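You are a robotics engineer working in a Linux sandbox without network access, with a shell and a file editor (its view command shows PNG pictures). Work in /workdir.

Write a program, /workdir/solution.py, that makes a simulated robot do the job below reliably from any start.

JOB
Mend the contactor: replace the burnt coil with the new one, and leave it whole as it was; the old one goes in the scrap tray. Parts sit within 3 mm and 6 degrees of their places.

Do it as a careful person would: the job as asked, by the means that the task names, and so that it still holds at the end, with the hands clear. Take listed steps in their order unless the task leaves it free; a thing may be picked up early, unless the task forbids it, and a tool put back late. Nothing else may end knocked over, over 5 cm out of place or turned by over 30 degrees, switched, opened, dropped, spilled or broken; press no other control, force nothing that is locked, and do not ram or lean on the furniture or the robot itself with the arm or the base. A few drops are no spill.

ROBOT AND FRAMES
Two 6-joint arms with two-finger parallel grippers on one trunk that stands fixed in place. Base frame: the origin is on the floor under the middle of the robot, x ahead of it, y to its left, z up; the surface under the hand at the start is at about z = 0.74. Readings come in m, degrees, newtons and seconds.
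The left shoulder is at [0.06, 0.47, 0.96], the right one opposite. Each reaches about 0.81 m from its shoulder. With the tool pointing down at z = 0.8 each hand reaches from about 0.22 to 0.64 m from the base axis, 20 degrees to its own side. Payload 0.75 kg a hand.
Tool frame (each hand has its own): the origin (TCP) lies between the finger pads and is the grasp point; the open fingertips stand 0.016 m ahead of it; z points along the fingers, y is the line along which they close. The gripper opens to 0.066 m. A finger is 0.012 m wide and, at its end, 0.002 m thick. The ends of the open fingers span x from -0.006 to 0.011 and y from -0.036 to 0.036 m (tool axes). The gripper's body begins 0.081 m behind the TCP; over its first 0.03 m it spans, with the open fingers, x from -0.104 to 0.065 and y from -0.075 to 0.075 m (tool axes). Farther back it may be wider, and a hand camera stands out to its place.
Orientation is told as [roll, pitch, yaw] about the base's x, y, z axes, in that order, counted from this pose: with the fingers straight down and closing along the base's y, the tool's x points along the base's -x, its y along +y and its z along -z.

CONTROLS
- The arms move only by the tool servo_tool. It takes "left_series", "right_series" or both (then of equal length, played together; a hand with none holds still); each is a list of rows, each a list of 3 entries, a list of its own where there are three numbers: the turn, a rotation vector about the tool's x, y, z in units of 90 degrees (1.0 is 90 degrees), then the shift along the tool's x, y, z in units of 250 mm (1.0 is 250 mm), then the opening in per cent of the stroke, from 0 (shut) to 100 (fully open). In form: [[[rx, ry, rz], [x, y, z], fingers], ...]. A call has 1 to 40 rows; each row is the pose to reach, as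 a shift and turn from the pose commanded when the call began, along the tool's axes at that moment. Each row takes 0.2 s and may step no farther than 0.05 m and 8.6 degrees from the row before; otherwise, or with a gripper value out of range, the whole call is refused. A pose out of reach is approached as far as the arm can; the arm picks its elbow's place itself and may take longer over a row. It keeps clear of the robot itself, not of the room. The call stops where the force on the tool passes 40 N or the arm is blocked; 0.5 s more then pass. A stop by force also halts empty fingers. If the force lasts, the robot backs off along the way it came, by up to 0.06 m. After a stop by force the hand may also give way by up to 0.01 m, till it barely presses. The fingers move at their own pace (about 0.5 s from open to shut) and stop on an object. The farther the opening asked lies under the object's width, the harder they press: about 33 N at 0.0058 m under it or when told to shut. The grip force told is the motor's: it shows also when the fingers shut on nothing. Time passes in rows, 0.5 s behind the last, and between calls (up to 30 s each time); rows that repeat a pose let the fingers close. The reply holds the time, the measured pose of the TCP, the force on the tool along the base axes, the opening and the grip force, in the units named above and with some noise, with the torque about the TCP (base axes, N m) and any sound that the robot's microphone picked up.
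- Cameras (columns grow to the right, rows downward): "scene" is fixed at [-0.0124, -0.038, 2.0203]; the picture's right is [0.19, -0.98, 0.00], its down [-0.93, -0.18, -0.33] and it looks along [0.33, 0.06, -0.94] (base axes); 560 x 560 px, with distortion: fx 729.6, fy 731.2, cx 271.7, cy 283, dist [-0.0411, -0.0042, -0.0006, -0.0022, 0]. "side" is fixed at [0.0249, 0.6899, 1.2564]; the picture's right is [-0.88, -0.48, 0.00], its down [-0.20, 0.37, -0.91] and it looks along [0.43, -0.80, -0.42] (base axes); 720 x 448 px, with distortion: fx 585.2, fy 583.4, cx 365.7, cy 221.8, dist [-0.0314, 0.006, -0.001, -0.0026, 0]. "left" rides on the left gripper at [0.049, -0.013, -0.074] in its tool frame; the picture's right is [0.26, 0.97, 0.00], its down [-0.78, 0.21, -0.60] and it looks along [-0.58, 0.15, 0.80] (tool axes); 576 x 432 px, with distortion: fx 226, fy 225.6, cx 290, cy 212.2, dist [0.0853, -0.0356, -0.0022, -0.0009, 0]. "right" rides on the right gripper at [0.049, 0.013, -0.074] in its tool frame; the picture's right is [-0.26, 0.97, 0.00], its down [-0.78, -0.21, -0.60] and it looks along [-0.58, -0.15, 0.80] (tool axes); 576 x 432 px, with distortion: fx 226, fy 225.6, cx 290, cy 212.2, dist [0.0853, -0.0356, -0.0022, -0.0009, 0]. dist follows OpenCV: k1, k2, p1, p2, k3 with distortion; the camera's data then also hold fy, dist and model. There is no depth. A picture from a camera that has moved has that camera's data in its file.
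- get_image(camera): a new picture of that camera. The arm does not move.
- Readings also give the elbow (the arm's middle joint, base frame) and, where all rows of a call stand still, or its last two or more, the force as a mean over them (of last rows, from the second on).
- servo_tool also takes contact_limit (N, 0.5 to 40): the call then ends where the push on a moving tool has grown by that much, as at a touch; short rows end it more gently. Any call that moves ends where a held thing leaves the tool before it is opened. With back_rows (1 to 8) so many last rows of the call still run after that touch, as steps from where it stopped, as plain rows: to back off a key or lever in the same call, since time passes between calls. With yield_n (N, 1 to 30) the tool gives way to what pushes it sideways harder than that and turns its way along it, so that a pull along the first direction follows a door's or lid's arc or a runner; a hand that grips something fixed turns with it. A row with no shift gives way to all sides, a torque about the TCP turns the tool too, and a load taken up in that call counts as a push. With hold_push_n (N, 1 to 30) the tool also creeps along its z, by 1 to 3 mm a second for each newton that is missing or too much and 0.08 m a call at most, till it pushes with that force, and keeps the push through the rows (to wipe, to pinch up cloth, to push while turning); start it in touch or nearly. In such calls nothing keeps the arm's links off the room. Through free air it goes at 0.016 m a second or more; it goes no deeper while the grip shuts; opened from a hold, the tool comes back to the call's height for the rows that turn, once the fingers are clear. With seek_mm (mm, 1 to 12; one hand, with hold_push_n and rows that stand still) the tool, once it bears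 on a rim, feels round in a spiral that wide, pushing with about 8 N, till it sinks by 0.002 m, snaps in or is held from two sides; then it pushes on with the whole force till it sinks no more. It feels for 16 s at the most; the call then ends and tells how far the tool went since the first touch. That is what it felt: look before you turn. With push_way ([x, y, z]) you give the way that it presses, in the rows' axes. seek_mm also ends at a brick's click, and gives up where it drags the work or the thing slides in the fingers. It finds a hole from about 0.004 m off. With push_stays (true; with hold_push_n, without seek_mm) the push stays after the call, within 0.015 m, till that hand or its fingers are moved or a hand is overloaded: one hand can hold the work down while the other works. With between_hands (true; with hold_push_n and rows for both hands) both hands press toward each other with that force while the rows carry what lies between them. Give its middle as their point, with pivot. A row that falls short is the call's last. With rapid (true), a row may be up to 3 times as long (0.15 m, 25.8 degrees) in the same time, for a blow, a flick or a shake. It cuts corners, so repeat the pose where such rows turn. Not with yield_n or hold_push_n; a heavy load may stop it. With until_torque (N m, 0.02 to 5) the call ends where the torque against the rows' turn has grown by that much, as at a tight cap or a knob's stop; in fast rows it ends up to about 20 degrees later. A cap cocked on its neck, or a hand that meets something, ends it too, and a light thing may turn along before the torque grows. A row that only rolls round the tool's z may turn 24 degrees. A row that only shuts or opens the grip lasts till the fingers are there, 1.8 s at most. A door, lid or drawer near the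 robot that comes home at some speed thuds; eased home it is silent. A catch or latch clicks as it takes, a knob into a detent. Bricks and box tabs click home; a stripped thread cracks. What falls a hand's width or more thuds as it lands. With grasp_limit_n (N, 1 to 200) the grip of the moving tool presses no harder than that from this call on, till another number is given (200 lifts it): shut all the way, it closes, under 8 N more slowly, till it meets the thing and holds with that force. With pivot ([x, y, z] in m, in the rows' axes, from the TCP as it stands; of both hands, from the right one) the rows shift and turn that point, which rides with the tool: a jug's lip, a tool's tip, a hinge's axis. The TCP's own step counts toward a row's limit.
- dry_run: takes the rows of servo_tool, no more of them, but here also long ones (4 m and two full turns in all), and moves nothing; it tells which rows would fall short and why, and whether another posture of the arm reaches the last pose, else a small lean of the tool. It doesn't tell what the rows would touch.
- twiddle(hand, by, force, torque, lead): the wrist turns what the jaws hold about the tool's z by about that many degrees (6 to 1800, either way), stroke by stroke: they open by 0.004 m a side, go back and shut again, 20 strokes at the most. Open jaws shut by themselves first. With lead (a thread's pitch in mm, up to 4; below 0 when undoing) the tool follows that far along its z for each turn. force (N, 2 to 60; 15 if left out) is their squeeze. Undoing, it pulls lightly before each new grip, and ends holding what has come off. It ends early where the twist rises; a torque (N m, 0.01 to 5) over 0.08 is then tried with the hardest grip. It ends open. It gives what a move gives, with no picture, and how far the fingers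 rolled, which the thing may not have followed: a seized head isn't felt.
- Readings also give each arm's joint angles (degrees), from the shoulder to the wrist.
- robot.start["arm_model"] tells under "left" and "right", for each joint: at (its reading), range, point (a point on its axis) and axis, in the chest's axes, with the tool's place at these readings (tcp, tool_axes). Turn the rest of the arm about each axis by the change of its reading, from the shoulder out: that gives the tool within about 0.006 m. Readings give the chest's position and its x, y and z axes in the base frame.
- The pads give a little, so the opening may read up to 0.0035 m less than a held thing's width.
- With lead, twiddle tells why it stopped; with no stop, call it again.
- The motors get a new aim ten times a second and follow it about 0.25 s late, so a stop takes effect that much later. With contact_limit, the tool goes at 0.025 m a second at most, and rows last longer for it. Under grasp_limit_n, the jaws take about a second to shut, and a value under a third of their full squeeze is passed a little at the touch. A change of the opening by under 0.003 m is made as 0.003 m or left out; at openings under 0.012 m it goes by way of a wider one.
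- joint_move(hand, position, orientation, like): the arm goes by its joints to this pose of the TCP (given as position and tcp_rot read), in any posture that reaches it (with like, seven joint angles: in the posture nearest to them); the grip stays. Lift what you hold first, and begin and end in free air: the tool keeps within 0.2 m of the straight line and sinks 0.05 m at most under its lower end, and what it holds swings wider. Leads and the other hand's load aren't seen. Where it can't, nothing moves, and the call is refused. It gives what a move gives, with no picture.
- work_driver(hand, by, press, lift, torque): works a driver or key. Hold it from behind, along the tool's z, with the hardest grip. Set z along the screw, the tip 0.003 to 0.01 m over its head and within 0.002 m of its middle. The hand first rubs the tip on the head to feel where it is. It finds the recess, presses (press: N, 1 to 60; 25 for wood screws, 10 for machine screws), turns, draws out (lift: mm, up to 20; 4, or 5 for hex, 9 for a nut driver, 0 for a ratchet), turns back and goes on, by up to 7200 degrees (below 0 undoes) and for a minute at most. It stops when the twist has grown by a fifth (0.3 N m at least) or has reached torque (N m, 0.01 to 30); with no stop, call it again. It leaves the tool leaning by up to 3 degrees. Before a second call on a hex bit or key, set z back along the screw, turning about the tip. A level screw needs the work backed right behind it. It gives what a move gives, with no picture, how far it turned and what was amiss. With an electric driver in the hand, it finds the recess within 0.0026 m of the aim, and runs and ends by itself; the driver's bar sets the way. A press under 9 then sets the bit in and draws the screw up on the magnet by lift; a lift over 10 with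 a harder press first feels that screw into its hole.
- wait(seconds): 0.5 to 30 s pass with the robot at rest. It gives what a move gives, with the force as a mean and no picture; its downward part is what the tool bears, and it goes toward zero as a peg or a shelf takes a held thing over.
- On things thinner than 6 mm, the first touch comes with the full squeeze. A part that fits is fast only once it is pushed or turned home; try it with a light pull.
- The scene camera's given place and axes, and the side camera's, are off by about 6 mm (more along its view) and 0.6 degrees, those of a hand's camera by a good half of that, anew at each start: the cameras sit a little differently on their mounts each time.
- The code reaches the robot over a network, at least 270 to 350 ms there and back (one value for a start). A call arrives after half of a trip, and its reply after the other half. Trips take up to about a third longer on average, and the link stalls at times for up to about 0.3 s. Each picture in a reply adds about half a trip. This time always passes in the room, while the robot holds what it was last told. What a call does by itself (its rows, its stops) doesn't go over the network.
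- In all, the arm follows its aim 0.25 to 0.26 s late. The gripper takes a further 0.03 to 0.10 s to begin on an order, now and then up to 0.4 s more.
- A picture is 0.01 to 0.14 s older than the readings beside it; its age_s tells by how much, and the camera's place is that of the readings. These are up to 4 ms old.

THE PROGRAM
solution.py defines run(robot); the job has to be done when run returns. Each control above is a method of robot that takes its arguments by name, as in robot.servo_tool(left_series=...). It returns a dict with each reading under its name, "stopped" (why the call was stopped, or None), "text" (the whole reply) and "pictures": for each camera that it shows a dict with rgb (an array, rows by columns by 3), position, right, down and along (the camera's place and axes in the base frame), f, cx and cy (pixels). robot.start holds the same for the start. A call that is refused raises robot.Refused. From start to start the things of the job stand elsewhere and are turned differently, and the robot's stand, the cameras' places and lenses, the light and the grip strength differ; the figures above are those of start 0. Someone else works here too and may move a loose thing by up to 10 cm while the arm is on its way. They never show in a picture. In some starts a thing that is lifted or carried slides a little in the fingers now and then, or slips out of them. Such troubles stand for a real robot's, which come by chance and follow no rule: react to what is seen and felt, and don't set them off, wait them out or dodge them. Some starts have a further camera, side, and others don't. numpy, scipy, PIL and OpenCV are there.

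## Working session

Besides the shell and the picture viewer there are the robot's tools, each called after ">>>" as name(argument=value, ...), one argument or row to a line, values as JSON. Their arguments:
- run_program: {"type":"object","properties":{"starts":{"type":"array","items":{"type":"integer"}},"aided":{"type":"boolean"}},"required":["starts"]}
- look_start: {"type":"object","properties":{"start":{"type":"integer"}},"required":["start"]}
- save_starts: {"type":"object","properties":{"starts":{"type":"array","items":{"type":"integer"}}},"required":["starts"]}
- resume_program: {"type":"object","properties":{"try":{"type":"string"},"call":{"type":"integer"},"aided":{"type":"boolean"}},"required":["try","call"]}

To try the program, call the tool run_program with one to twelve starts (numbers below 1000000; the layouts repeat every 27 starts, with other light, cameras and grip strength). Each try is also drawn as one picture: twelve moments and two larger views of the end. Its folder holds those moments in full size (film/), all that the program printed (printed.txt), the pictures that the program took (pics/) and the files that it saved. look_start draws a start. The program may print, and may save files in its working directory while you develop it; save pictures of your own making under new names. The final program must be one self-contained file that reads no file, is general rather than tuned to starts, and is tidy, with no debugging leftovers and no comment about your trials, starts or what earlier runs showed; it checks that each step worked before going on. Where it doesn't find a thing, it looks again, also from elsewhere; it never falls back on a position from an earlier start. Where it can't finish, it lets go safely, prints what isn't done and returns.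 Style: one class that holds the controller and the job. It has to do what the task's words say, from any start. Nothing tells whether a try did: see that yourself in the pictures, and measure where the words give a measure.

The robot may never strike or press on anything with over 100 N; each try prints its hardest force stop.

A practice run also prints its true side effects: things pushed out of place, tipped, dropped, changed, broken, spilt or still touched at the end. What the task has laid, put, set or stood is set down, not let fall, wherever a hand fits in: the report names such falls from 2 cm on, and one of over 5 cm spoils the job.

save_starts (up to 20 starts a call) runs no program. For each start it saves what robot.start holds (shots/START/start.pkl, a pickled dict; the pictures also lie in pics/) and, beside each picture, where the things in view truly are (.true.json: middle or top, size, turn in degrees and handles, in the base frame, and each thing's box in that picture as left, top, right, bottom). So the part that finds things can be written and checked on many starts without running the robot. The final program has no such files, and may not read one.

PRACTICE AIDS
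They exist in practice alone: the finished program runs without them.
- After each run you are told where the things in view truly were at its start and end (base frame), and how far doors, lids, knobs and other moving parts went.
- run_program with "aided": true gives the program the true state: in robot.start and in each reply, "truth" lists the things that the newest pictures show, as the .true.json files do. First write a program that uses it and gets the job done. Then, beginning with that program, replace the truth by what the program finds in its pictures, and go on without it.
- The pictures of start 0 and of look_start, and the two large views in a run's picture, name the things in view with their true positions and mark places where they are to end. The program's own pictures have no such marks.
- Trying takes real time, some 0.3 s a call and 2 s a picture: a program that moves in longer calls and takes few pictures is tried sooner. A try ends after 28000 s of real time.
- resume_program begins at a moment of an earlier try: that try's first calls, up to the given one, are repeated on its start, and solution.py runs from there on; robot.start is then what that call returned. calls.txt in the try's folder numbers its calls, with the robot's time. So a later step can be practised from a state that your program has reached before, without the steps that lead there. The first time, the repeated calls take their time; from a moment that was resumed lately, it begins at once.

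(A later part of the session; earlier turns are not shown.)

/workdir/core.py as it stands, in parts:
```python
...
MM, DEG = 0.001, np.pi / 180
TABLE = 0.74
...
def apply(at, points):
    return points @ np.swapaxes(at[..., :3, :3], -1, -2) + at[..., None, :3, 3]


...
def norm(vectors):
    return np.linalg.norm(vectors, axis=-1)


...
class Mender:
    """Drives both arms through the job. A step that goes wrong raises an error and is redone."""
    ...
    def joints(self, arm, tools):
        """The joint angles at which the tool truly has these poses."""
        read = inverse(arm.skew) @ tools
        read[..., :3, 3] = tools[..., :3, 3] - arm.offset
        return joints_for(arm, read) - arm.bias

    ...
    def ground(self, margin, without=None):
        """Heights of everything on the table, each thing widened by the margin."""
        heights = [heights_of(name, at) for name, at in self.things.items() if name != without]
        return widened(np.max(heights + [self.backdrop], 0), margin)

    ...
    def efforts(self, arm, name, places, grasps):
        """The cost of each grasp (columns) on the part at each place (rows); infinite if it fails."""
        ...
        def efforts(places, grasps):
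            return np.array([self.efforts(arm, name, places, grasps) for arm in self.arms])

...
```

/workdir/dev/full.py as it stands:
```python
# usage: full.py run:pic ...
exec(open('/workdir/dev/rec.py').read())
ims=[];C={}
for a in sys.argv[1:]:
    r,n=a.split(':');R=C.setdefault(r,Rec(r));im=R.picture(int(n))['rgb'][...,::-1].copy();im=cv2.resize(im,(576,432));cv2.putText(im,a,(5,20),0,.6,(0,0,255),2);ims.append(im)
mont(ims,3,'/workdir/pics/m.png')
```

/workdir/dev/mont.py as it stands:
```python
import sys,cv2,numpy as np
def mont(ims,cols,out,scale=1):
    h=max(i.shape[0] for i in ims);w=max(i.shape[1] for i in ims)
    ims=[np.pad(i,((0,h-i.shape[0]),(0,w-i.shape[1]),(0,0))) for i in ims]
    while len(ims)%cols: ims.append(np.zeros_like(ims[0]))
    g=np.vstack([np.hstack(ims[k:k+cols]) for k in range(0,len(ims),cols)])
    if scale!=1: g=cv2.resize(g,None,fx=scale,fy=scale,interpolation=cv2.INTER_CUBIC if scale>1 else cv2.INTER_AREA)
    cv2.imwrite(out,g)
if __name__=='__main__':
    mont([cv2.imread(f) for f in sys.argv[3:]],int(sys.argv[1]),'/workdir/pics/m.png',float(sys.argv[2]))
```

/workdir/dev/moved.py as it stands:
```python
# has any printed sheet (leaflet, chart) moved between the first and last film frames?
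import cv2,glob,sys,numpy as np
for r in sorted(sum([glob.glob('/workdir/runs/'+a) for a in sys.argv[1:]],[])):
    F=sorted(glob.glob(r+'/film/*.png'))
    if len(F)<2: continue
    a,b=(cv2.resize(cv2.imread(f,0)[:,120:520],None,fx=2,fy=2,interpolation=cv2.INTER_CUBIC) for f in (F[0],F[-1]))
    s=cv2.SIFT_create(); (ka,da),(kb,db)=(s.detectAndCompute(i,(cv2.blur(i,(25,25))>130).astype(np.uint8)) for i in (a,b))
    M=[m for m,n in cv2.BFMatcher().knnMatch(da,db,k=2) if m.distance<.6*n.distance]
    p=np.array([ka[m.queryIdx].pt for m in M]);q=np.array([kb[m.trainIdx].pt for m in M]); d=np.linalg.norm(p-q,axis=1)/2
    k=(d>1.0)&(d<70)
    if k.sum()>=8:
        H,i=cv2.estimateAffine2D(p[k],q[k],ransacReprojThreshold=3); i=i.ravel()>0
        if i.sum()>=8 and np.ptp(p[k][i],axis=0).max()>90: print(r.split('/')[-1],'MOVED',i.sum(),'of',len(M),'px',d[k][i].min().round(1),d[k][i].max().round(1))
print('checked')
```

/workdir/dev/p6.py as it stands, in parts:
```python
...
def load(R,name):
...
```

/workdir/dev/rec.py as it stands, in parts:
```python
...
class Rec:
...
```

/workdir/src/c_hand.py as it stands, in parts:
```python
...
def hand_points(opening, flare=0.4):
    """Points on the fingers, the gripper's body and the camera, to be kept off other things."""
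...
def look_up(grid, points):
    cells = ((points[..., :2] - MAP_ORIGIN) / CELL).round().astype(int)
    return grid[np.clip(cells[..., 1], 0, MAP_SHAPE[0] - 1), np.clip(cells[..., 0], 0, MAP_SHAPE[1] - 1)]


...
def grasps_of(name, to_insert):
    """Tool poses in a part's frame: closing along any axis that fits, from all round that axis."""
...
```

```bash
cd /workdir; python3 dev/moved.py '047*'; grep -v '^     mv\|mount' runs/047_start165/log.txt | cut -c1-220 | head -50
```

```text
checked
   fit p0 ['base', 'cover'] s=0.72 n=397 u=0.9 d=[ 7.18  5.22 -0.12] r=[ 0.01 -0.02 -0.13]
   fit p0 ['base', 'cover'] s=0.72 n=397 u=0.1 d=[ 0.01  0.06 -0.03] r=[ 0.   -0.    0.01]
   fit p0 ['base', 'cover'] s=0.22 n=436 u=1.1 d=[0.63 9.44 0.  ] r=[0.   0.   0.89]
   fit p0 ['base', 'cover'] s=0.23 n=436 u=0.0 d=[-0.02  0.05  0.  ] r=[ 0.    0.   -0.05]
   fit p0 ['base', 'cover'] s=0.28 n=348 u=3.5 d=[ 21.41 -37.98   0.04] r=[ 0.   -0.   -0.27]
   fit p0 ['base', 'cover'] s=0.27 n=361 u=1.2 d=[ 6.35 -0.18  0.01] r=[-0.   0.   0.3]
  t=8 p0 SEARCH base 0.72/397 [332.05  -4.1 ] up=[0. 0. 1.]; 0.27/361 [ 417.05 -521.78] up=[0. 0. 1.]; 0.23/436 [ 500.41 -129.41] up=[0. 0. 1.];
   fit p0 ['tray'] s=0.71 n=321 u=0.5 d=[ 0.52 -4.08  0.06] r=[-0.01  0.   -0.22]
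   fit p0 ['tray'] s=0.71 n=321 u=0.1 d=[ 0.01 -0.05  0.01] r=[-0.    0.    0.01]
   fit p0 ['tray'] s=0.23 n=300 u=3.0 d=[-5.28 27.64 -0.03] r=[-0.   -0.    0.14]
   fit p0 ['tray'] s=0.24 n=302 u=2.3 d=[-0.25 10.54 -0.01] r=[-0.   -0.   -0.17]
   fit p0 ['tray'] s=0.21 n=311 u=3.3 d=[-9.75 28.86 -0.03] r=[-0.   -0.    0.19]
   fit p0 ['tray'] s=0.21 n=311 u=0.1 d=[-0.32  0.12 -0.  ] r=[-0.   -0.   -0.07]
  t=8 p0 SEARCH tray 0.71/321 [ 333.99 -216.44] up=[0. 0. 1.]; 0.24/302 [ 286.72 -240.7 ] up=[0. 0. 1.]; 0.21/311 [ 375.01 -250.98] up=[0. 0. 1.];
   fit p0 ['new coil'] s=0.92 n=219 u=1.3 d=[3.26 8.82 0.01] r=[-0.    0.    3.95]
   fit p0 ['new coil'] s=0.93 n=219 u=0.1 d=[0.05 0.01 0.  ] r=[0.   0.   0.18]
   fit p0 ['new coil'] s=0.92 n=219 u=3.2 d=[-28.45  -4.37  -0.02] r=[0.   0.   3.92]
   fit p0 ['new coil'] s=0.92 n=219 u=0.1 d=[-0.04  0.06  0.  ] r=[0.   0.   0.22]
   fit p0 ['new coil'] s=0.92 n=219 u=2.9 d=[  0.47 -24.67   0.01] r=[0.  0.  3.9]
   fit p0 ['new coil'] s=0.93 n=219 u=0.1 d=[-0.05 -0.03  0.  ] r=[0.   0.   0.21]
  t=8 p0 SEARCH new coil 0.93/219 [ 280.18 -107.62] up=[0. 0. 1.]; 0.93/219 [ 280.19 -107.61] up=[0. 0. 1.]; 0.92/219 [ 280.18 -107.61] up=[0. 0. 1.];
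Trouble: the cover can't be taken as it lies.
   fit p1 ['cover'] s=0.26 n=139 u=1.0 d=[ 7.53 -5.85  0.01] r=[0.   0.   0.21]
   fit p1 ['cover'] s=0.27 n=139 u=0.1 d=[ 0.17 -0.09 -0.  ] r=[0.   0.   0.12]
   fit p1 ['cover'] s=0.31 n=136 u=1.7 d=[  4.34 -15.67   0.02] r=[ 0.   -0.    0.15]
   fit p1 ['cover'] s=0.32 n=136 u=0.1 d=[ 0.26 -0.1   0.  ] r=[-0.   -0.   -0.01]
   fit p1 ['cover'] s=0.17 n=145 u=1.5 d=[ -7.78 -11.23   0.01] r=[ 0.   -0.   -1.46]
   fit p1 ['cover'] s=0.19 n=144 u=0.3 d=[-0.18 -0.9   0.  ] r=[ 0.   -0.   -0.45]
  t=8 p1 SEARCH cover 0.32/136 [ 512.6  -246.25] up=[0. 0. 1.]; 0.27/139 [ 492.86 -129.01] up=[0. 0. 1.]; 0.19/144 [ 393.2  -494.74] up=[0. 0. 1.];
   fit p2 ['base', 'carrier', 'armature', 'burnt coil'] s=0.43 n=988 u=1.6 d=[17.9   8.4   0.65] r=[ 1.09 -1.46 -2.35]
   fit p2 ['base', 'carrier', 'armature', 'burnt coil'] s=0.44 n=1031 u=1.6 d=[17.5   5.86 -0.25] r=[ 7.41 -2.58 -1.85]
   fit p2 ['cover'] s=0.95 n=445 u=1.9 d=[11.68 11.65 -5.65] r=[ 1.08  0.56 -5.04]
   fit p2 ['cover'] s=0.97 n=436 u=0.1 d=[ 0.03 -0.38 -0.32] r=[-0.07 -0.08 -0.05]
   fit p2 ['cover'] s=0.97 n=437 u=0.0 d=[ 0.03  0.02 -0.05] r=[ 0.03  0.03 -0.  ]
   fit p2 ['cover'] s=0.11 n=656 u=1.1 d=[-0.3   0.16 -0.01] r=[ 0.   -0.   -0.62]
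  t=27 p2 PERCH cover [332.05  -4.1  809.  ] 0.97
Trouble: the cover can't be taken as it lies.
   fit p3 ['cover'] s=0.25 n=139 u=1.0 d=[ 7.55 -5.89  0.01] r=[0.   0.   0.18]
   fit p3 ['cover'] s=0.27 n=139 u=0.4 d=[ 1.46 -0.7   0.  ] r=[ 0.   -0.    0.32]
   fit p3 ['cover'] s=0.32 n=136 u=1.9 d=[  4.28 -17.     0.02] r=[ 0.   -0.    0.15]
   fit p3 ['cover'] s=0.32 n=136 u=0.0 d=[ 0.21 -0.07  0.  ] r=[ 0.   -0.    0.04]
   fit p3 ['cover'] s=0.27 n=141 u=1.8 d=[15.07 -3.68  0.02] r=[-0.  -0.   3.6]
   fit p3 ['cover'] s=0.28 n=141 u=0.1 d=[0.67 0.16 0.  ] r=[-0.  -0.   0.1]
  t=66 p3 SEARCH cover 0.32/136 [ 512.86 -246.24] up=[0. 0. 1.]; 0.28/141 [448.44 118.97] up=[0. 0. 1.]; 0.27/139 [ 494.17 -129.67] up=[0. 0. 1.];
   fit p4 ['base', 'carrier', 'armature', 'burnt coil'] s=0.42 n=980 u=1.7 d=[18.35  8.61  0.76] r=[ 1.22 -1.43 -2.46]
   fit p4 ['base', 'carrier', 'armature', 'burnt coil'] s=0.43 n=1020 u=1.6 d=[17.86  6.13  0.11] r=[ 7.31 -2.64 -2.08]
   fit p4 ['cover'] s=0.95 n=423 u=1.6 d=[12.53  3.13 -5.8 ] r=[ 1.23  0.53 -4.03]
   fit p4 ['cover'] s=0.95 n=423 u=0.1 d=[ 0.08  0.07 -0.17] r=[ 0.05 -0.08 -0.02]
   fit p4 ['cover'] s=0.95 n=424 u=0.0 d=[ 0.01 -0.   -0.03] r=[-0.01  0.02  0.02]
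   fit p4 ['cover'] s=0.10 n=644 u=0.8 d=[-0.12  0.21  0.  ] r=[-0.   -0.   -0.41]
```

```bash
cd /workdir; grep -v '^     mv\|mount' runs/047_start174/log.txt | cut -c1-220 | sed -n '/PLAN burnt/,$p' | head -70
```

```text
t=119 call 72 p13 PLAN burnt coil->tray left via=tray up=[0. 0. 1.]>[0. 0. 1.] from [443.78 195.7  782.  ] lean -0 span 0.472 roll 56 to [318.33 156.54 774.  ] lean -0 span 0.407 roll 1
   fit p13 ['base', 'burnt coil'] s=0.78 n=1050 u=0.9 d=[ 0.29 -0.54 -0.71] r=[ 0.27 -0.07  0.05]
   fit p14 ['base', 'burnt coil'] s=0.77 n=1089 u=0.4 d=[-0.06  0.18  0.76] r=[ 0.02  0.03 -0.06]
  t=133 descend touch=False e=[ 0.14  0.   -0.65] F=[1.6, -0.2, 4.9]
  t=135 grip 47.3 F=[0.4, 0.6, 6.3] skew=[-0.13  0.    0.01] off=[-12.46   8.28   1.18] bias=[ 0.15 -0.09 -0.06 -1.7  -1.96 -0.53]
  t=137 call 83 HEARD None STOP stopped in row 7 (left hand): the held thing left the tool; the commanded pose is now the measured one F=[4.2, -3.5, 1.6] w=0.0
Trouble: the burnt coil left the fingers.
   fit p15 ['burnt coil'] s=0.33 n=186 u=2.4 d=[ 9.18 -3.06 -0.  ] r=[  0.     0.   -10.55]
   fit p15 ['burnt coil'] s=0.39 n=186 u=1.0 d=[ 0.28 -0.59 -0.  ] r=[ 0.   -0.   -2.55]
   fit p15 ['burnt coil'] s=0.19 n=148 u=0.4 d=[ 2.2 -2.3 -0. ] r=[-0.   -0.    0.94]
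   fit p15 ['burnt coil'] s=0.19 n=148 u=0.1 d=[ 0.16  0.02 -0.  ] r=[-0.   -0.    0.23]
   fit p15 ['burnt coil'] s=0.46 n=164 u=1.1 d=[ 9.25 -4.01 -0.  ] r=[ 0.   -0.   -0.29]
   fit p15 ['burnt coil'] s=0.47 n=164 u=0.1 d=[ 0.01 -0.62 -0.  ] r=[-0.   -0.   -0.04]
  t=148 p15 SEARCH burnt coil 0.47/164 [195.44 -52.5 ] up=[0. 0. 1.]; 0.39/186 [196.16  42.58] up=[0. 0. 1.]; 0.19/148 [188.26  11.42] up=[0. 0. 1.];
   fit p16 ['base'] s=0.77 n=866 u=0.4 d=[ 0.69 -0.45 -2.14] r=[ 0.08 -0.28  0.07]
   fit p16 ['burnt coil'] s=0.42 n=104 u=1.6 d=[6.04 7.77 3.17] r=[-0.62  2.31 -4.54]
   fit p16 ['burnt coil'] s=0.42 n=103 u=0.1 d=[0.13 0.03 0.02] r=[-0.16 -0.48  0.02]
   fit p16 ['burnt coil'] s=0.42 n=103 u=0.1 d=[0.14 0.01 0.03] r=[-0.12 -0.46  0.1 ]
   fit p16 ['burnt coil'] s=0.51 n=252 u=0.5 d=[ 0.2  -0.29  0.02] r=[0.   0.   0.12]
  t=154 p16 PERCH burnt coil [443.8 198.2 768. ] 0.00
   fit p17 ['base'] s=0.60 n=261 u=1.0 d=[ 5.19 -0.98 -9.14] r=[-0.22  1.5   0.01]
   fit p17 ['burnt coil'] s=0.26 n=159 u=0.7 d=[2.44 5.71 0.12] r=[ 0.04 -0.02  0.51]
   fit p17 ['burnt coil'] s=0.27 n=159 u=0.1 d=[-0.01  0.37  0.02] r=[ 0.   -0.   -0.04]
   fit p17 ['burnt coil'] s=0.55 n=48 u=1.1 d=[-10.56  -3.47  -0.31] r=[-0.05  0.01  0.85]
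   fit p17 ['burnt coil'] s=0.56 n=48 u=0.2 d=[-0.14 -0.84 -0.07] r=[-0.01 -0.01  0.29]
   fit p17 ['burnt coil'] s=0.55 n=41 u=1.2 d=[-10.65  -3.42  -0.24] r=[-0.04 -0.    1.11]
   fit p17 ['burnt coil'] s=0.56 n=41 u=0.2 d=[-0.15 -0.78 -0.05] r=[-0.01 -0.01  0.27]
   fit p17 ['burnt coil'] s=0.17 n=90 u=1.0 d=[  1.45 -10.98  -0.52] r=[-0.1   0.02 -1.  ]
  t=190 p17 SEARCH burnt coil 0.56/48 [157.63 256.98] up=[0. 1. 0.]; 0.56/41 [157.5  194.78] up=[1. 0. 0.]; 0.27/159 [185.6  -44.23] up=[ 0. -1.  0.];
   fit p18 ['base'] s=0.78 n=1008 u=0.4 d=[ 0.41 -0.24  0.91] r=[-0.07 -0.13 -0.12]
   fit p18 ['burnt coil'] s=0.32 n=136 u=1.1 d=[ 9.26 -3.3  -0.02] r=[-0.01 -0.03 -0.86]
   fit p18 ['burnt coil'] s=0.29 n=152 u=0.5 d=[ 1.56  4.13 -0.03] r=[ 0.01 -0.01 -0.7 ]
   fit p18 ['burnt coil'] s=0.33 n=170 u=1.3 d=[13.01 -0.17  0.73] r=[-0.06 -0.17  2.32]
   fit p18 ['burnt coil'] s=0.34 n=175 u=0.3 d=[-0.12 -0.2   0.09] r=[-0.01 -0.02  0.55]
   fit none ['burnt coil']
  t=208 p18 SEARCH burnt coil 0.34/175 [581.49 154.47] up=[0. 0. 1.];
   fit p19 ['base'] s=0.85 n=90 u=0.7 d=[ 2.22  0.86 -0.72] r=[0.24 0.16 0.11]
   fit p19 ['base'] s=0.89 n=91 u=0.7 d=[ 4.63  1.38 -2.95] r=[0.08 0.2  0.33]
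   fit p19 ['burnt coil'] s=0.40 n=222 u=1.2 d=[ 0.46 12.17  1.63] r=[ 0.7   0.06 -0.62]
   fit p19 ['burnt coil'] s=0.41 n=216 u=0.4 d=[0.04 2.15 0.33] r=[0.13 0.05 0.11]
   fit p19 ['burnt coil'] s=0.37 n=203 u=1.0 d=[ 4.38 -9.04  0.96] r=[-0.26  0.04 -0.66]
   fit p19 ['burnt coil'] s=0.37 n=203 u=0.1 d=[-0.06  0.    0.2 ] r=[ 0.03  0.03 -0.08]
   fit p19 ['burnt coil'] s=0.29 n=137 u=0.7 d=[-7.26 -2.19  0.39] r=[-0.1   0.37 -0.72]
   fit p19 ['burnt coil'] s=0.28 n=144 u=0.1 d=[-0.   -0.05 -0.02] r=[ 0.    0.03 -0.32]
   fit p19 ['burnt coil'] s=0.17 n=190 u=2.5 d=[ 20.08 -22.03   1.46] r=[-0.98 -0.93 -0.31]
  t=224 p19 SEARCH burnt coil 0.41/216 [187.19  92.38] up=[-1.  0.  0.]; 0.37/203 [187.3   89.92] up=[-1.  0.  0.]; 0.28/144 [155.54   4.67] up=[0. 1. 0.];
   fit none ['base']
   fit none ['base']
   fit p20 ['burnt coil'] s=0.39 n=132 u=0.6 d=[-0.48 -3.45  1.6 ] r=[ 0.04  0.6  -0.5 ]
   fit p20 ['burnt coil'] s=0.37 n=141 u=0.5 d=[-0.13 -1.73  0.46] r=[-0.02  0.21 -0.14]
   fit p20 ['burnt coil'] s=0.27 n=175 u=1.0 d=[-5.37  8.33 -0.14] r=[ 0.38  0.18 -0.84]
   fit p20 ['burnt coil'] s=0.27 n=175 u=0.1 d=[0.05 0.1  0.01] r=[ 0.01 -0.02  0.11]
   fit p20 ['burnt coil'] s=0.32 n=198 u=0.7 d=[-2.06  0.23  2.41] r=[ 0.4   0.76 -0.68]
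   fit p20 ['burnt coil'] s=0.31 n=205 u=0.2 d=[-0.09 -0.13  0.45] r=[ 0.07  0.11 -0.08]
   fit p20 ['burnt coil'] s=0.14 n=97 u=2.9 d=[ 26.92 -18.63   6.96] r=[ 0.03 -1.78 -1.59]
  t=243 p20 SEARCH burnt coil 0.37/141 [180.61  84.74] up=[0. 0. 1.]; 0.31/205 [180.31  77.39] up=[0. 0. 1.]; 0.27/175 [183.96  73.5 ] up=[1. 0. 0.];
   fit p21 ['base'] s=0.78 n=877 u=0.4 d=[ 0.32 -0.19 -0.33] r=[-0.06 -0.01  0.05]
   fit p21 ['burnt coil'] s=0.72 n=186 u=2.8 d=[ 9.99 13.43 -3.66] r=[ 0.92 -2.53 -7.7 ]
   fit p21 ['burnt coil'] s=0.73 n=187 u=0.1 d=[-0.   0.2  0.2] r=[-0.64  0.05 -0.12]
   fit p21 ['burnt coil'] s=0.73 n=187 u=0.1 d=[0.01 0.06 0.2 ] r=[-0.35 -0.05  0.07]
   fit p21 ['burnt coil'] s=0.46 n=280 u=0.6 d=[ 0.38 -0.18  0.02] r=[0.   0.01 0.09]
  t=263 p21 PERCH burnt coil [445.26 197.55 833.42] 0.00
   fit p22 ['base'] s=0.57 n=865 u=0.9 d=[ 1.59  0.42 -0.58] r=[ 0.15 -0.34  0.35]
   fit p22 ['burnt coil'] s=0.49 n=126 u=2.3 d=[-22.84  10.02  -0.1 ] r=[ 0.08  0.1  -1.6 ]
   fit p22 ['burnt coil'] s=0.51 n=130 u=0.1 d=[-0.09  0.04  0.07] r=[ 0.01 -0.   -0.09]
   fit p22 ['burnt coil'] s=0.47 n=168 u=2.5 d=[-24.05 -17.06   0.85] r=[ 0.15 -0.07  0.08]
   fit p22 ['burnt coil'] s=0.45 n=173 u=0.3 d=[-0.2  -0.31  0.26] r=[ 0.04 -0.03  0.04]
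   fit p22 ['burnt coil'] s=0.22 n=287 u=3.8 d=[34.77  3.37  0.43] r=[ 0.07 -0.16 -0.6 ]
  t=293 p22 SEARCH burnt coil 0.51/130 [458.51 202.13] up=[0. 0. 1.]; 0.45/173 [456.95 201.5 ] up=[0. 0. 1.];
   fit p23 ['base'] s=0.68 n=707 u=0.3 d=[-0.28 -0.14  0.29] r=[-0.19  0.04  0.04]
```

```bash
cd /workdir; cat dev/pf.py; python3 dev/full.py 047_start174:13 047_start174:14 047_start174:16 047_start174:21 047_start174:22 047_start165:0
```

```text
exec(open('/workdir/dev/rec.py').read())
R=Rec(sys.argv[1]); ims=[]
for p in sys.argv[2:]:
    p,k=(p.split(':')+['-1'])[:2]
    f=R.fits_of(int(p))[int(k)]; v=R.view(f); ims.append(crop(v,f['found']['poses'],f['fixed'],450,pad=25)); n=list(f['found']['poses'])[0]
    print(p,round(f['found']['score'],2),middle_of(n,f['found']['poses'][n])*1000,f['found']['poses'][n][2,:3],len(f['guesses']))
mont(ims,4,'/workdir/pics/m.png')
```

View /workdir/pics/m.png

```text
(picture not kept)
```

```bash
cd /workdir; cat > dev/st.py <<'E'
exec(open('/workdir/dev/rec.py').read())
import zlib
def state(run,call=None,k=0):
    R=Rec(run); call=list(R.states)[k] if call is None else call
    S=pickle.loads(zlib.decompress(R.states[call][2]))
    m=Mender.__new__(Mender); vars(m).update(S['rest']); m.arms=[SimpleNamespace(**a) for a in S['arms']]
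    m.reading=R.log[call-1][2] if call else R.start
    return R,m,S['args']
E
cat > dev/w2.py <<'E'
exec(open('/workdir/dev/st.py').read())
R,m,a=state('047_start165'); print(a)
name='cover'
start, grasps = m.things[name][None], grasps_of(name, False)
grasps = grasps[np.minimum((start @ grasps)[:, 2, 2], grasps[:, 2, 2]) < -0.5]
for arm in m.arms:
    tools=start[0]@grasps
    span = norm(tools[..., :3, 3] - arm.offset - arm.lengths[2] * tools[..., :3, 2] - arm.shoulder)
    c=m.efforts(arm,name,start,grasps)[0]
    J=m.joints(arm,tools)/DEG
    P=apply(tools,hand_points(.067,0)); g=P[...,2]-look_up(m.ground(0,name),P)
    for i in range(len(tools)):
        print(arm.side,i,round(np.arcsin(tools[i,2,0])/-DEG),tools[i,:3,2].round(2),round(span[i],3),J[i].round(),round(c[i],1),round(g[i].min()*1000),hand_points(.067,0)[g[i].argmin()]*1000,P[i,g[i].argmin()].round(3))
cv2.imwrite('pics/m.png',cv2.applyColorMap(np.clip((m.ground(0)-TABLE)/.3*255,0,255).astype(np.uint8),cv2.COLORMAP_JET).transpose(1,0,2)[::-1,::-1])
E
python3 dev/w2.py
```

```text
('cover', 'aside')Traceback (most recent call last):
  File "/workdir/dev/w2.py", line 4, in <module>
    start, grasps = m.things[name][None], grasps_of(name, False)
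                    ~~~~~~~~^^^^^^
KeyError: 'cover'
```

```bash
cd /workdir; sed -i "s/^name='cover'/name='cover'; m.things[name]=m.lost[name]/" dev/w2.py; python3 dev/w2.py | cut -c1-200
```

```text
('cover', 'aside')
left 0 55 [ 0.    0.82 -0.57] 0.706 [ -67.    2.    0.   28.  137. -145.] inf 34 [ 66.  28. -72.] [ 0.3  -0.11  0.8 ]
left 1 50 [ 0.    0.77 -0.64] 0.695 [ -67.    1.    0.   25.  134. -147.] inf 43 [ 66.  28. -72.] [ 0.3  -0.11  0.81]
left 2 45 [ 0.    0.71 -0.71] 0.683 [ -67.    0.    0.   22.  130. -148.] inf 53 [ 66.  28. -72.] [ 0.3  -0.11  0.82]
left 3 40 [ 0.    0.64 -0.77] 0.67 [ -66.   -1.    0.   19.  127. -149.] inf 56 [ 9.  33.5 18. ] [ 0.3  -0.01  0.8 ]
left 4 35 [ 0.    0.57 -0.82] 0.656 [ -66.   -2.    0.   17.  123. -150.] inf 56 [ 9.  33.5 18. ] [ 0.3  -0.01  0.8 ]
left 5 30 [ 0.    0.5  -0.87] 0.642 [ -65.   -3.    0.   14.  120. -151.] inf 57 [ 9.  33.5 18. ] [ 0.3  -0.01  0.8 ]
left 6 25 [ 0.    0.42 -0.91] 0.627 [ -64.   -4.    0.   12.  116. -151.] inf 57 [ 9.  33.5 18. ] [ 0.3  -0.01  0.8 ]
left 7 20 [ 0.    0.34 -0.94] 0.612 [ -64.   -5.    0.   10.  112. -151.] inf 58 [ 9.  33.5 18. ] [ 0.3  -0.01  0.8 ]
left 8 15 [ 0.    0.26 -0.97] 0.596 [ -63.  -15.   20.    7.   98. -152.] inf 58 [ 9.  33.5 18. ] [ 0.3  -0.01  0.8 ]
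left 9 10 [ 0.    0.17 -0.98] 0.581 [ -62.  -22.   33.    5.   88. -152.] inf 59 [ 9.  33.5 18. ] [ 0.3  -0.01  0.8 ]
left 10 5 [ 0.    0.09 -1.  ] 0.564 [ -61.  -27.   43.    2.   79. -151.] 11.0 59 [ 9.  33.5 18. ] [ 0.3  -0.01  0.8 ]
left 11 0 [ 0.  0. -1.] 0.548 [ -60.  -31.   50.   -0.   71. -150.] 4.2 60 [-4.  33.5 18. ] [0.3 0.  0.8]
left 12 -5 [-0.   -0.09 -1.  ] 0.532 [ -59.  -35.   57.   -3.   63. -148.] 1.4 59 [-4.  33.5 18. ] [0.3 0.  0.8]
left 13 -10 [-0.   -0.17 -0.98] 0.515 [ -58.  -38.   63.   -6.   56. -145.] 0.8 59 [-4.  33.5 18. ] [0.3 0.  0.8]
left 14 -15 [-0.   -0.26 -0.97] 0.499 [ -57.  -40.   69.  -11.   49. -140.] 1.0 58 [-4.  33.5 18. ] [0.3 0.  0.8]
left 15 -20 [-0.   -0.34 -0.94] 0.484 [ -56.  -42.   74.  -17.   43. -135.] 1.2 58 [-4.  33.5 18. ] [0.3 0.  0.8]
left 16 -25 [-0.   -0.42 -0.91] 0.469 [ -54.  -44.   79.  -24.   37. -127.] 1.5 57 [-4.  33.5 18. ] [0.3 0.  0.8]
left 17 -30 [-0.   -0.5  -0.87] 0.455 [ -53.  -45.   83.  -34.   32. -117.] 1.9 57 [-4.  33.5 18. ] [0.3 0.  0.8]
left 18 -35 [-0.   -0.57 -0.82] 0.442 [ -52.  -45.   86.  -48.   29. -103.] 2.3 56 [-4.  33.5 18. ] [0.3 0.  0.8]
left 19 -40 [-0.   -0.64 -0.77] 0.43 [-51. -46.  90. -63.  27. -87.] 2.8 56 [-4.  33.5 18. ] [0.3 0.  0.8]
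left 20 -45 [-0.   -0.71 -0.71] 0.419 [-49. -45.  92. -80.  28. -71.] 3.4 55 [-4.  33.5 18. ] [0.3 0.  0.8]
left 21 -50 [-0.   -0.77 -0.64] 0.41 [-48. -44.  95. -94.  31. -56.] 4.1 46 [-104.  -75.  -81.] [0.41 0.14 0.79]
left 22 -55 [-0.   -0.82 -0.57] 0.402 [ -47.  -43.   97. -104.   35.  -44.] 4.9 34 [-104.  -75.  -81.] [0.41 0.14 0.77]
left 23 -60 [-0.   -0.87 -0.5 ] 0.397 [ -46.  -41.   98. -113.   41.  -36.] inf 21 [-104.  -75.  -81.] [0.41 0.14 0.76]
left 24 0 [ 0. -0. -1.] 0.552 [-60. -30.  49.   0.  72.  30.] 4.9 60 [ -4.  -33.5  18. ] [ 0.3  -0.01  0.8 ]
left 25 -5 [ 0.    0.09 -1.  ] 0.569 [-61. -26.  40.   2.  80.  28.] 12.9 59 [ -4.  -33.5  18. ] [ 0.3  -0.01  0.8 ]
left 26 -10 [ 0.    0.17 -0.98] 0.585 [-62. -21.  30.   5.  89.  28.] inf 59 [ -4.  -33.5  18. ] [ 0.3  -0.01  0.8 ]
left 27 -15 [ 0.    0.26 -0.97] 0.601 [-63. -13.  15.   7. 101.  28.] inf 58 [ -4.  -33.5  18. ] [ 0.3  -0.01  0.8 ]
left 28 -20 [ 0.    0.34 -0.94] 0.616 [-64.  -4.   0.   9. 112.  29.] inf 58 [ -4.  -33.5  18. ] [ 0.3  -0.01  0.8 ]
left 29 -25 [ 0.    0.42 -0.91] 0.631 [-64.  -4.   0.  12. 116.  29.] inf 57 [ -4.  -33.5  18. ] [ 0.3  -0.01  0.8 ]
left 30 -30 [ 0.    0.5  -0.87] 0.646 [-65.  -3.   0.  14. 120.  29.] inf 57 [ -4.  -33.5  18. ] [ 0.3  -0.01  0.8 ]
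left 31 -35 [ 0.    0.57 -0.82] 0.66 [-66.  -2.   0.  16. 123.  30.] inf 56 [ -4.  -33.5  18. ] [ 0.3  -0.01  0.8 ]
left 32 -40 [ 0.    0.64 -0.77] 0.673 [-66.  -1.   0.  19. 127.  30.] inf 56 [ -4.  -33.5  18. ] [ 0.3  -0.01  0.8 ]
left 33 -45 [ 0.    0.71 -0.71] 0.686 [-67.   0.   0.  22. 130.  31.] inf 53 [-70. -38. -81.] [ 0.29 -0.12  0.82]
left 34 -50 [ 0.    0.77 -0.64] 0.698 [-67.   1.   0.  24. 133.  33.] inf 42 [-70. -38. -81.] [ 0.29 -0.13  0.81]
left 35 -55 [ 0.    0.82 -0.57] 0.709 [-67.   3.   0.  27. 137.  34.] inf 31 [-70. -38. -81.] [ 0.29 -0.13  0.8 ]
left 36 -60 [ 0.    0.87 -0.5 ] 0.719 [-68.   4.   0.  31. 140.  36.] inf 21 [-70. -38. -81.] [ 0.29 -0.13  0.79]
left 37 60 [-0.   -0.87 -0.5 ] 0.398 [ -46.  -42.   98. -112.   40.  143.] inf 54 [ 66. -28. -72.] [0.3  0.11 0.79]
left 38 55 [-0.   -0.82 -0.57] 0.404 [ -47.  -43.   96. -104.   35.  134.] 5.4 55 [  9.  -33.5  18. ] [ 0.3 -0.   0.8]
left 39 50 [-0.   -0.77 -0.64] 0.412 [-49. -45.  94. -92.  31. 122.] 4.5 55 [  9.  -33.5  18. ] [0.3 0.  0.8]
left 40 45 [-0.   -0.71 -0.71] 0.422 [-50. -45.  92. -78.  28. 108.] 3.6 55 [  9.  -33.5  18. ] [0.3 0.  0.8]
left 41 40 [-0.   -0.64 -0.77] 0.433 [-51. -46.  89. -62.  27.  91.] 2.8 56 [  9.  -33.5  18. ] [0.3 0.  0.8]
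left 42 35 [-0.   -0.57 -0.82] 0.445 [-52. -45.  85. -46.  29.  75.] 2.1 56 [  9.  -33.5  18. ] [0.3 0.  0.8]
left 43 30 [-0.   -0.5  -0.87] 0.459 [-53. -45.  82. -34.  33.  62.] 1.6 57 [  9.  -33.5  18. ] [0.3 0.  0.8]
left 44 25 [-0.   -0.42 -0.91] 0.473 [-55. -43.  77. -24.  38.  52.] 1.1 57 [  9.  -33.5  18. ] [0.3 0.  0.8]
left 45 20 [-0.   -0.34 -0.94] 0.488 [-56. -42.  73. -16.  44.  45.] 0.7 58 [  9.  -33.5  18. ] [0.3 0.  0.8]
left 46 15 [-0.   -0.26 -0.97] 0.504 [-57. -40.  68. -11.  50.  39.] 0.4 58 [  9.  -33.5  18. ] [0.3 0.  0.8]
left 47 10 [-0.   -0.17 -0.98] 0.52 [-58. -37.  62.  -6.  57.  35.] 0.3 59 [  9.  -33.5  18. ] [0.3 0.  0.8]
left 48 5 [-0.   -0.09 -1.  ] 0.536 [-59. -34.  56.  -3.  64.  32.] 1.2 59 [  9.  -33.5  18. ] [0.3 0.  0.8]
right 0 55 [ 0.    0.82 -0.57] 0.398 [  47.  -44.   98.  104.   35. -136.] 5.4 34 [ 66.  28. -72.] [ 0.3  -0.11  0.8 ]
right 1 50 [ 0.    0.77 -0.64] 0.406 [  48.  -45.   96.   94.   31. -124.] 4.5 43 [ 66.  28. -72.] [ 0.3  -0.11  0.81]
right 2 45 [ 0.    0.71 -0.71] 0.415 [  49.  -46.   94.   80.   28. -110.] 3.6 53 [ 66.  28. -72.] [ 0.3  -0.11  0.82]
right 3 40 [ 0.    0.64 -0.77] 0.426 [ 50. -46.  91.  64.  27. -93.] 2.8 56 [ 9.  33.5 18. ] [ 0.3  -0.01  0.8 ]
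right 4 35 [ 0.    0.57 -0.82] 0.438 [ 52. -46.  87.  48.  29. -77.] 2.1 56 [ 9.  33.5 18. ] [ 0.3  -0.01  0.8 ]
right 5 30 [ 0.    0.5  -0.87] 0.452 [ 53. -46.  84.  35.  32. -63.] 1.6 57 [ 9.  33.5 18. ] [ 0.3  -0.01  0.8 ]
right 6 25 [ 0.    0.42 -0.91] 0.466 [ 54. -44.  79.  24.  37. -53.] 1.1 57 [ 9.  33.5 18. ] [ 0.3  -0.01  0.8 ]
right 7 20 [ 0.    0.34 -0.94] 0.481 [ 55. -43.  75.  17.  43. -45.] 0.7 58 [ 9.  33.5 18. ] [ 0.3  -0.01  0.8 ]
right 8 15 [ 0.    0.26 -0.97] 0.497 [ 57. -41.  70.  11.  49. -40.] 0.4 58 [ 9.  33.5 18. ] [ 0.3  -0.01  0.8 ]
right 9 10 [ 0.    0.17 -0.98] 0.513 [ 58. -38.  64.   6.  56. -35.] 0.2 59 [ 9.  33.5 18. ] [ 0.3  -0.01  0.8 ]
right 10 5 [ 0.    0.09 -1.  ] 0.529 [ 59. -36.  58.   3.  63. -32.] 0.5 59 [ 9.  33.5 18. ] [ 0.3  -0.01  0.8 ]
right 11 0 [ 0.  0. -1.] 0.545 [ 60. -32.  52.  -0.  70. -30.] 2.8 60 [-4.  33.5 18. ] [0.3 0.  0.8]
right 12 -5 [-0.   -0.09 -1.  ] 0.561 [ 61. -28.  44.  -2.  78. -28.] 8.8 59 [-4.  33.5 18. ] [0.3 0.  0.8]
right 13 -10 [-0.   -0.17 -0.98] 0.578 [ 62. -23.  35.  -5.  87. -28.] inf 59 [-4.  33.5 18. ] [0.3 0.  0.8]
right 14 -15 [-0.   -0.26 -0.97] 0.594 [ 63. -17.  23.  -7.  97. -27.] inf 58 [-4.  33.5 18. ] [0.3 0.  0.8]
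right 15 -20 [-0.   -0.34 -0.94] 0.609 [ 63.  -5.   0.  -9. 112. -29.] inf 58 [-4.  33.5 18. ] [0.3 0.  0.8]
right 16 -25 [-0.   -0.42 -0.91] 0.624 [ 64.  -4.   0. -12. 116. -29.] inf 57 [-4.  33.5 18. ] [0.3 0.  0.8]
right 17 -30 [-0.   -0.5  -0.87] 0.639 [ 65.  -3.   0. -14. 120. -29.] inf 57 [-4.  33.5 18. ] [0.3 0.  0.8]
right 18 -35 [-0.   -0.57 -0.82] 0.653 [ 65.  -2.   0. -17. 123. -30.] inf 56 [-4.  33.5 18. ] [0.3 0.  0.8]
right 19 -40 [-0.   -0.64 -0.77] 0.666 [ 66.  -1.   0. -19. 127. -31.] inf 56 [-4.  33.5 18. ] [0.3 0.  0.8]
right 20 -45 [-0.   -0.71 -0.71] 0.679 [ 66.   0.   0. -22. 130. -31.] inf 55 [-4.  33.5 18. ] [0.3 0.  0.8]
right 21 -50 [-0.   -0.77 -0.64] 0.691 [ 67.   1.   0. -24. 133. -33.] inf 46 [-104.  -75.  -81.] [0.41 0.14 0.79]
right 22 -55 [-0.   -0.82 -0.57] 0.702 [ 67.   3.   0. -28. 137. -34.] inf 34 [-104.  -75.  -81.] [0.41 0.14 0.77]
right 23 -60 [-0.   -0.87 -0.5 ] 0.712 [ 67.   4.   0. -31. 140. -36.] inf 21 [-104.  -75.  -81.] [0.41 0.14 0.76]
right 24 0 [ 0. -0. -1.] 0.541 [ 60. -33.  54.   0.  70. 150.] 2.6 60 [ -4.  -33.5  18. ] [ 0.3  -0.01  0.8 ]
right 25 -5 [ 0.    0.09 -1.  ] 0.525 [ 59. -36.  60.   3.  62. 147.] 0.9 59 [ -4.  -33.5  18. ] [ 0.3  -0.01  0.8 ]
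right 26 -10 [ 0.    0.17 -0.98] 0.508 [ 57. -39.  66.   7.  55. 144.] 0.8 59 [ -4.  -33.5  18. ] [ 0.3  -0.01  0.8 ]
right 27 -15 [ 0.    0.26 -0.97] 0.493 [ 56. -41.  71.  11.  48. 140.] 1.0 58 [ -4.  -33.5  18. ] [ 0.3  -0.01  0.8 ]
right 28 -20 [ 0.    0.34 -0.94] 0.477 [ 55. -43.  76.  17.  42. 134.] 1.2 58 [ -4.  -33.5  18. ] [ 0.3  -0.01  0.8 ]
right 29 -25 [ 0.    0.42 -0.91] 0.462 [ 54. -45.  81.  25.  36. 126.] 1.5 57 [ -4.  -33.5  18. ] [ 0.3  -0.01  0.8 ]
right 30 -30 [ 0.    0.5  -0.87] 0.448 [ 53. -46.  85.  35.  32. 115.] 1.9 57 [ -4.  -33.5  18. ] [ 0.3  -0.01  0.8 ]
right 31 -35 [ 0.    0.57 -0.82] 0.435 [ 51. -46.  88.  49.  28. 101.] 2.3 56 [ -4.  -33.5  18. ] [ 0.3  -0.01  0.8 ]
right 32 -40 [ 0.    0.64 -0.77] 0.423 [ 50. -46.  91.  65.  27.  85.] 2.8 56 [ -4.  -33.5  18. ] [ 0.3  -0.01  0.8 ]
right 33 -45 [ 0.    0.71 -0.71] 0.412 [ 49. -46.  94.  81.  28.  69.] 3.4 53 [-70. -38. -81.] [ 0.29 -0.12  0.82]
right 34 -50 [ 0.    0.77 -0.64] 0.403 [ 48. -45.  97.  95.  31.  54.] 4.1 42 [-70. -38. -81.] [ 0.29 -0.13  0.81]
right 35 -55 [ 0.    0.82 -0.57] 0.396 [ 46. -44.  98. 105.  36.  43.] 4.9 31 [-70. -38. -81.] [ 0.29 -0.13  0.8 ]
right 36 -60 [ 0.    0.87 -0.5 ] 0.39 [ 45. -42. 100. 113.  41.  35.] inf 21 [-70. -38. -81.] [ 0.29 -0.13  0.79]
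right 37 60 [-0.   -0.87 -0.5 ] 0.709 [ 67.   4.   0. -31. 140. 143.] inf 54 [ 66. -28. -72.] [0.3  0.11 0.79]
right 38 55 [-0.   -0.82 -0.57] 0.699 [ 67.   2.   0. -28. 137. 145.] inf 55 [  9.  -33.5  18. ] [ 0.3 -0.   0.8]
right 39 50 [-0.   -0.77 -0.64] 0.687 [ 67.   1.   0. -25. 134. 147.] inf 55 [  9.  -33.5  18. ] [0.3 0.  0.8]
right 40 45 [-0.   -0.71 -0.71] 0.675 [ 66.   0.   0. -22. 130. 148.] inf 55 [  9.  -33.5  18. ] [0.3 0.  0.8]
right 41 40 [-0.   -0.64 -0.77] 0.663 [ 66.  -1.   0. -19. 127. 149.] inf 56 [  9.  -33.5  18. ] [0.3 0.  0.8]
right 42 35 [-0.   -0.57 -0.82] 0.649 [ 65.  -2.   0. -17. 123. 150.] inf 56 [  9.  -33.5  18. ] [0.3 0.  0.8]
right 43 30 [-0.   -0.5  -0.87] 0.635 [ 65.  -3.   0. -14. 120. 151.] inf 57 [  9.  -33.5  18. ] [0.3 0.  0.8]
right 44 25 [-0.   -0.42 -0.91] 0.62 [ 64.  -4.   0. -12. 116. 151.] inf 57 [  9.  -33.5  18. ] [0.3 0.  0.8]
right 45 20 [-0.   -0.34 -0.94] 0.605 [ 63.  -8.   6.  -9. 109. 152.] inf 58 [  9.  -33.5  18. ] [0.3 0.  0.8]
right 46 15 [-0.   -0.26 -0.97] 0.589 [ 62. -19.  27.  -7.  95. 153.] inf 58 [  9.  -33.5  18. ] [0.3 0.  0.8]
right 47 10 [-0.   -0.17 -0.98] 0.573 [ 62. -25.  38.  -5.  86. 152.] inf 59 [  9.  -33.5  18. ] [0.3 0.  0.8]
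right 48 5 [-0.   -0.09 -1.  ] 0.557 [ 61. -29.  46.  -3.  77. 151.] 7.5 59 [  9.  -33.5  18. ] [0.3 0.  0.8]
```

View /workdir/pics/m.png

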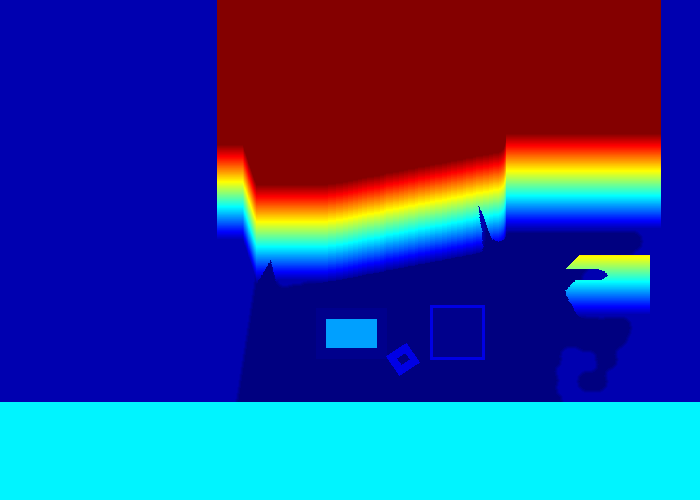

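```bash
cd /workdir; cat > dev/w3.py <<'E'
exec(open('/workdir/dev/rec.py').read())
P=[]
for f in sorted(glob.glob('shots/*/start.pkl')):
    s=pickle.load(open(f,'rb')); P.append(np.r_[s['left_position'],s['left_tcp_rot'],s['right_position'],s['right_tcp_rot'],s['pictures']['scene']['position']])
P=np.array(P); print(len(P)); print(P.min(0)); print(np.median(P,0)); print(P.max(0))
R=Rec('047_start165'); s=R.start; print(s['left_position'],s['right_position'],list(s['pictures']))
ims=[cv2.resize(np.asarray(s['pictures'][k]['rgb'])[...,::-1],(576,432)) for k in s['pictures']]
mont(ims,2,'pics/m.png')
E
python3 dev/w3.py
```

```text
109
[ 0.26  0.05  0.97  0.    0.2  -0.1   0.26 -0.25  0.97 -0.9   0.2  -0.1  -0.12 -0.32  1.61]
[ 0.34  0.21  1.05  0.5   0.5   0.    0.34 -0.09  1.02 -0.6   0.4   0.1   0.14  0.04  1.71]
[ 0.46  0.41  1.1   0.7   0.7   0.1   0.4   0.01  1.1  -0.3   0.6   0.3   0.47  0.27  2.05]
[0.3478, 0.0685, 1.0369] [0.3464, -0.2344, 1.0298] ['scene', 'right', 'left', 'side']
```

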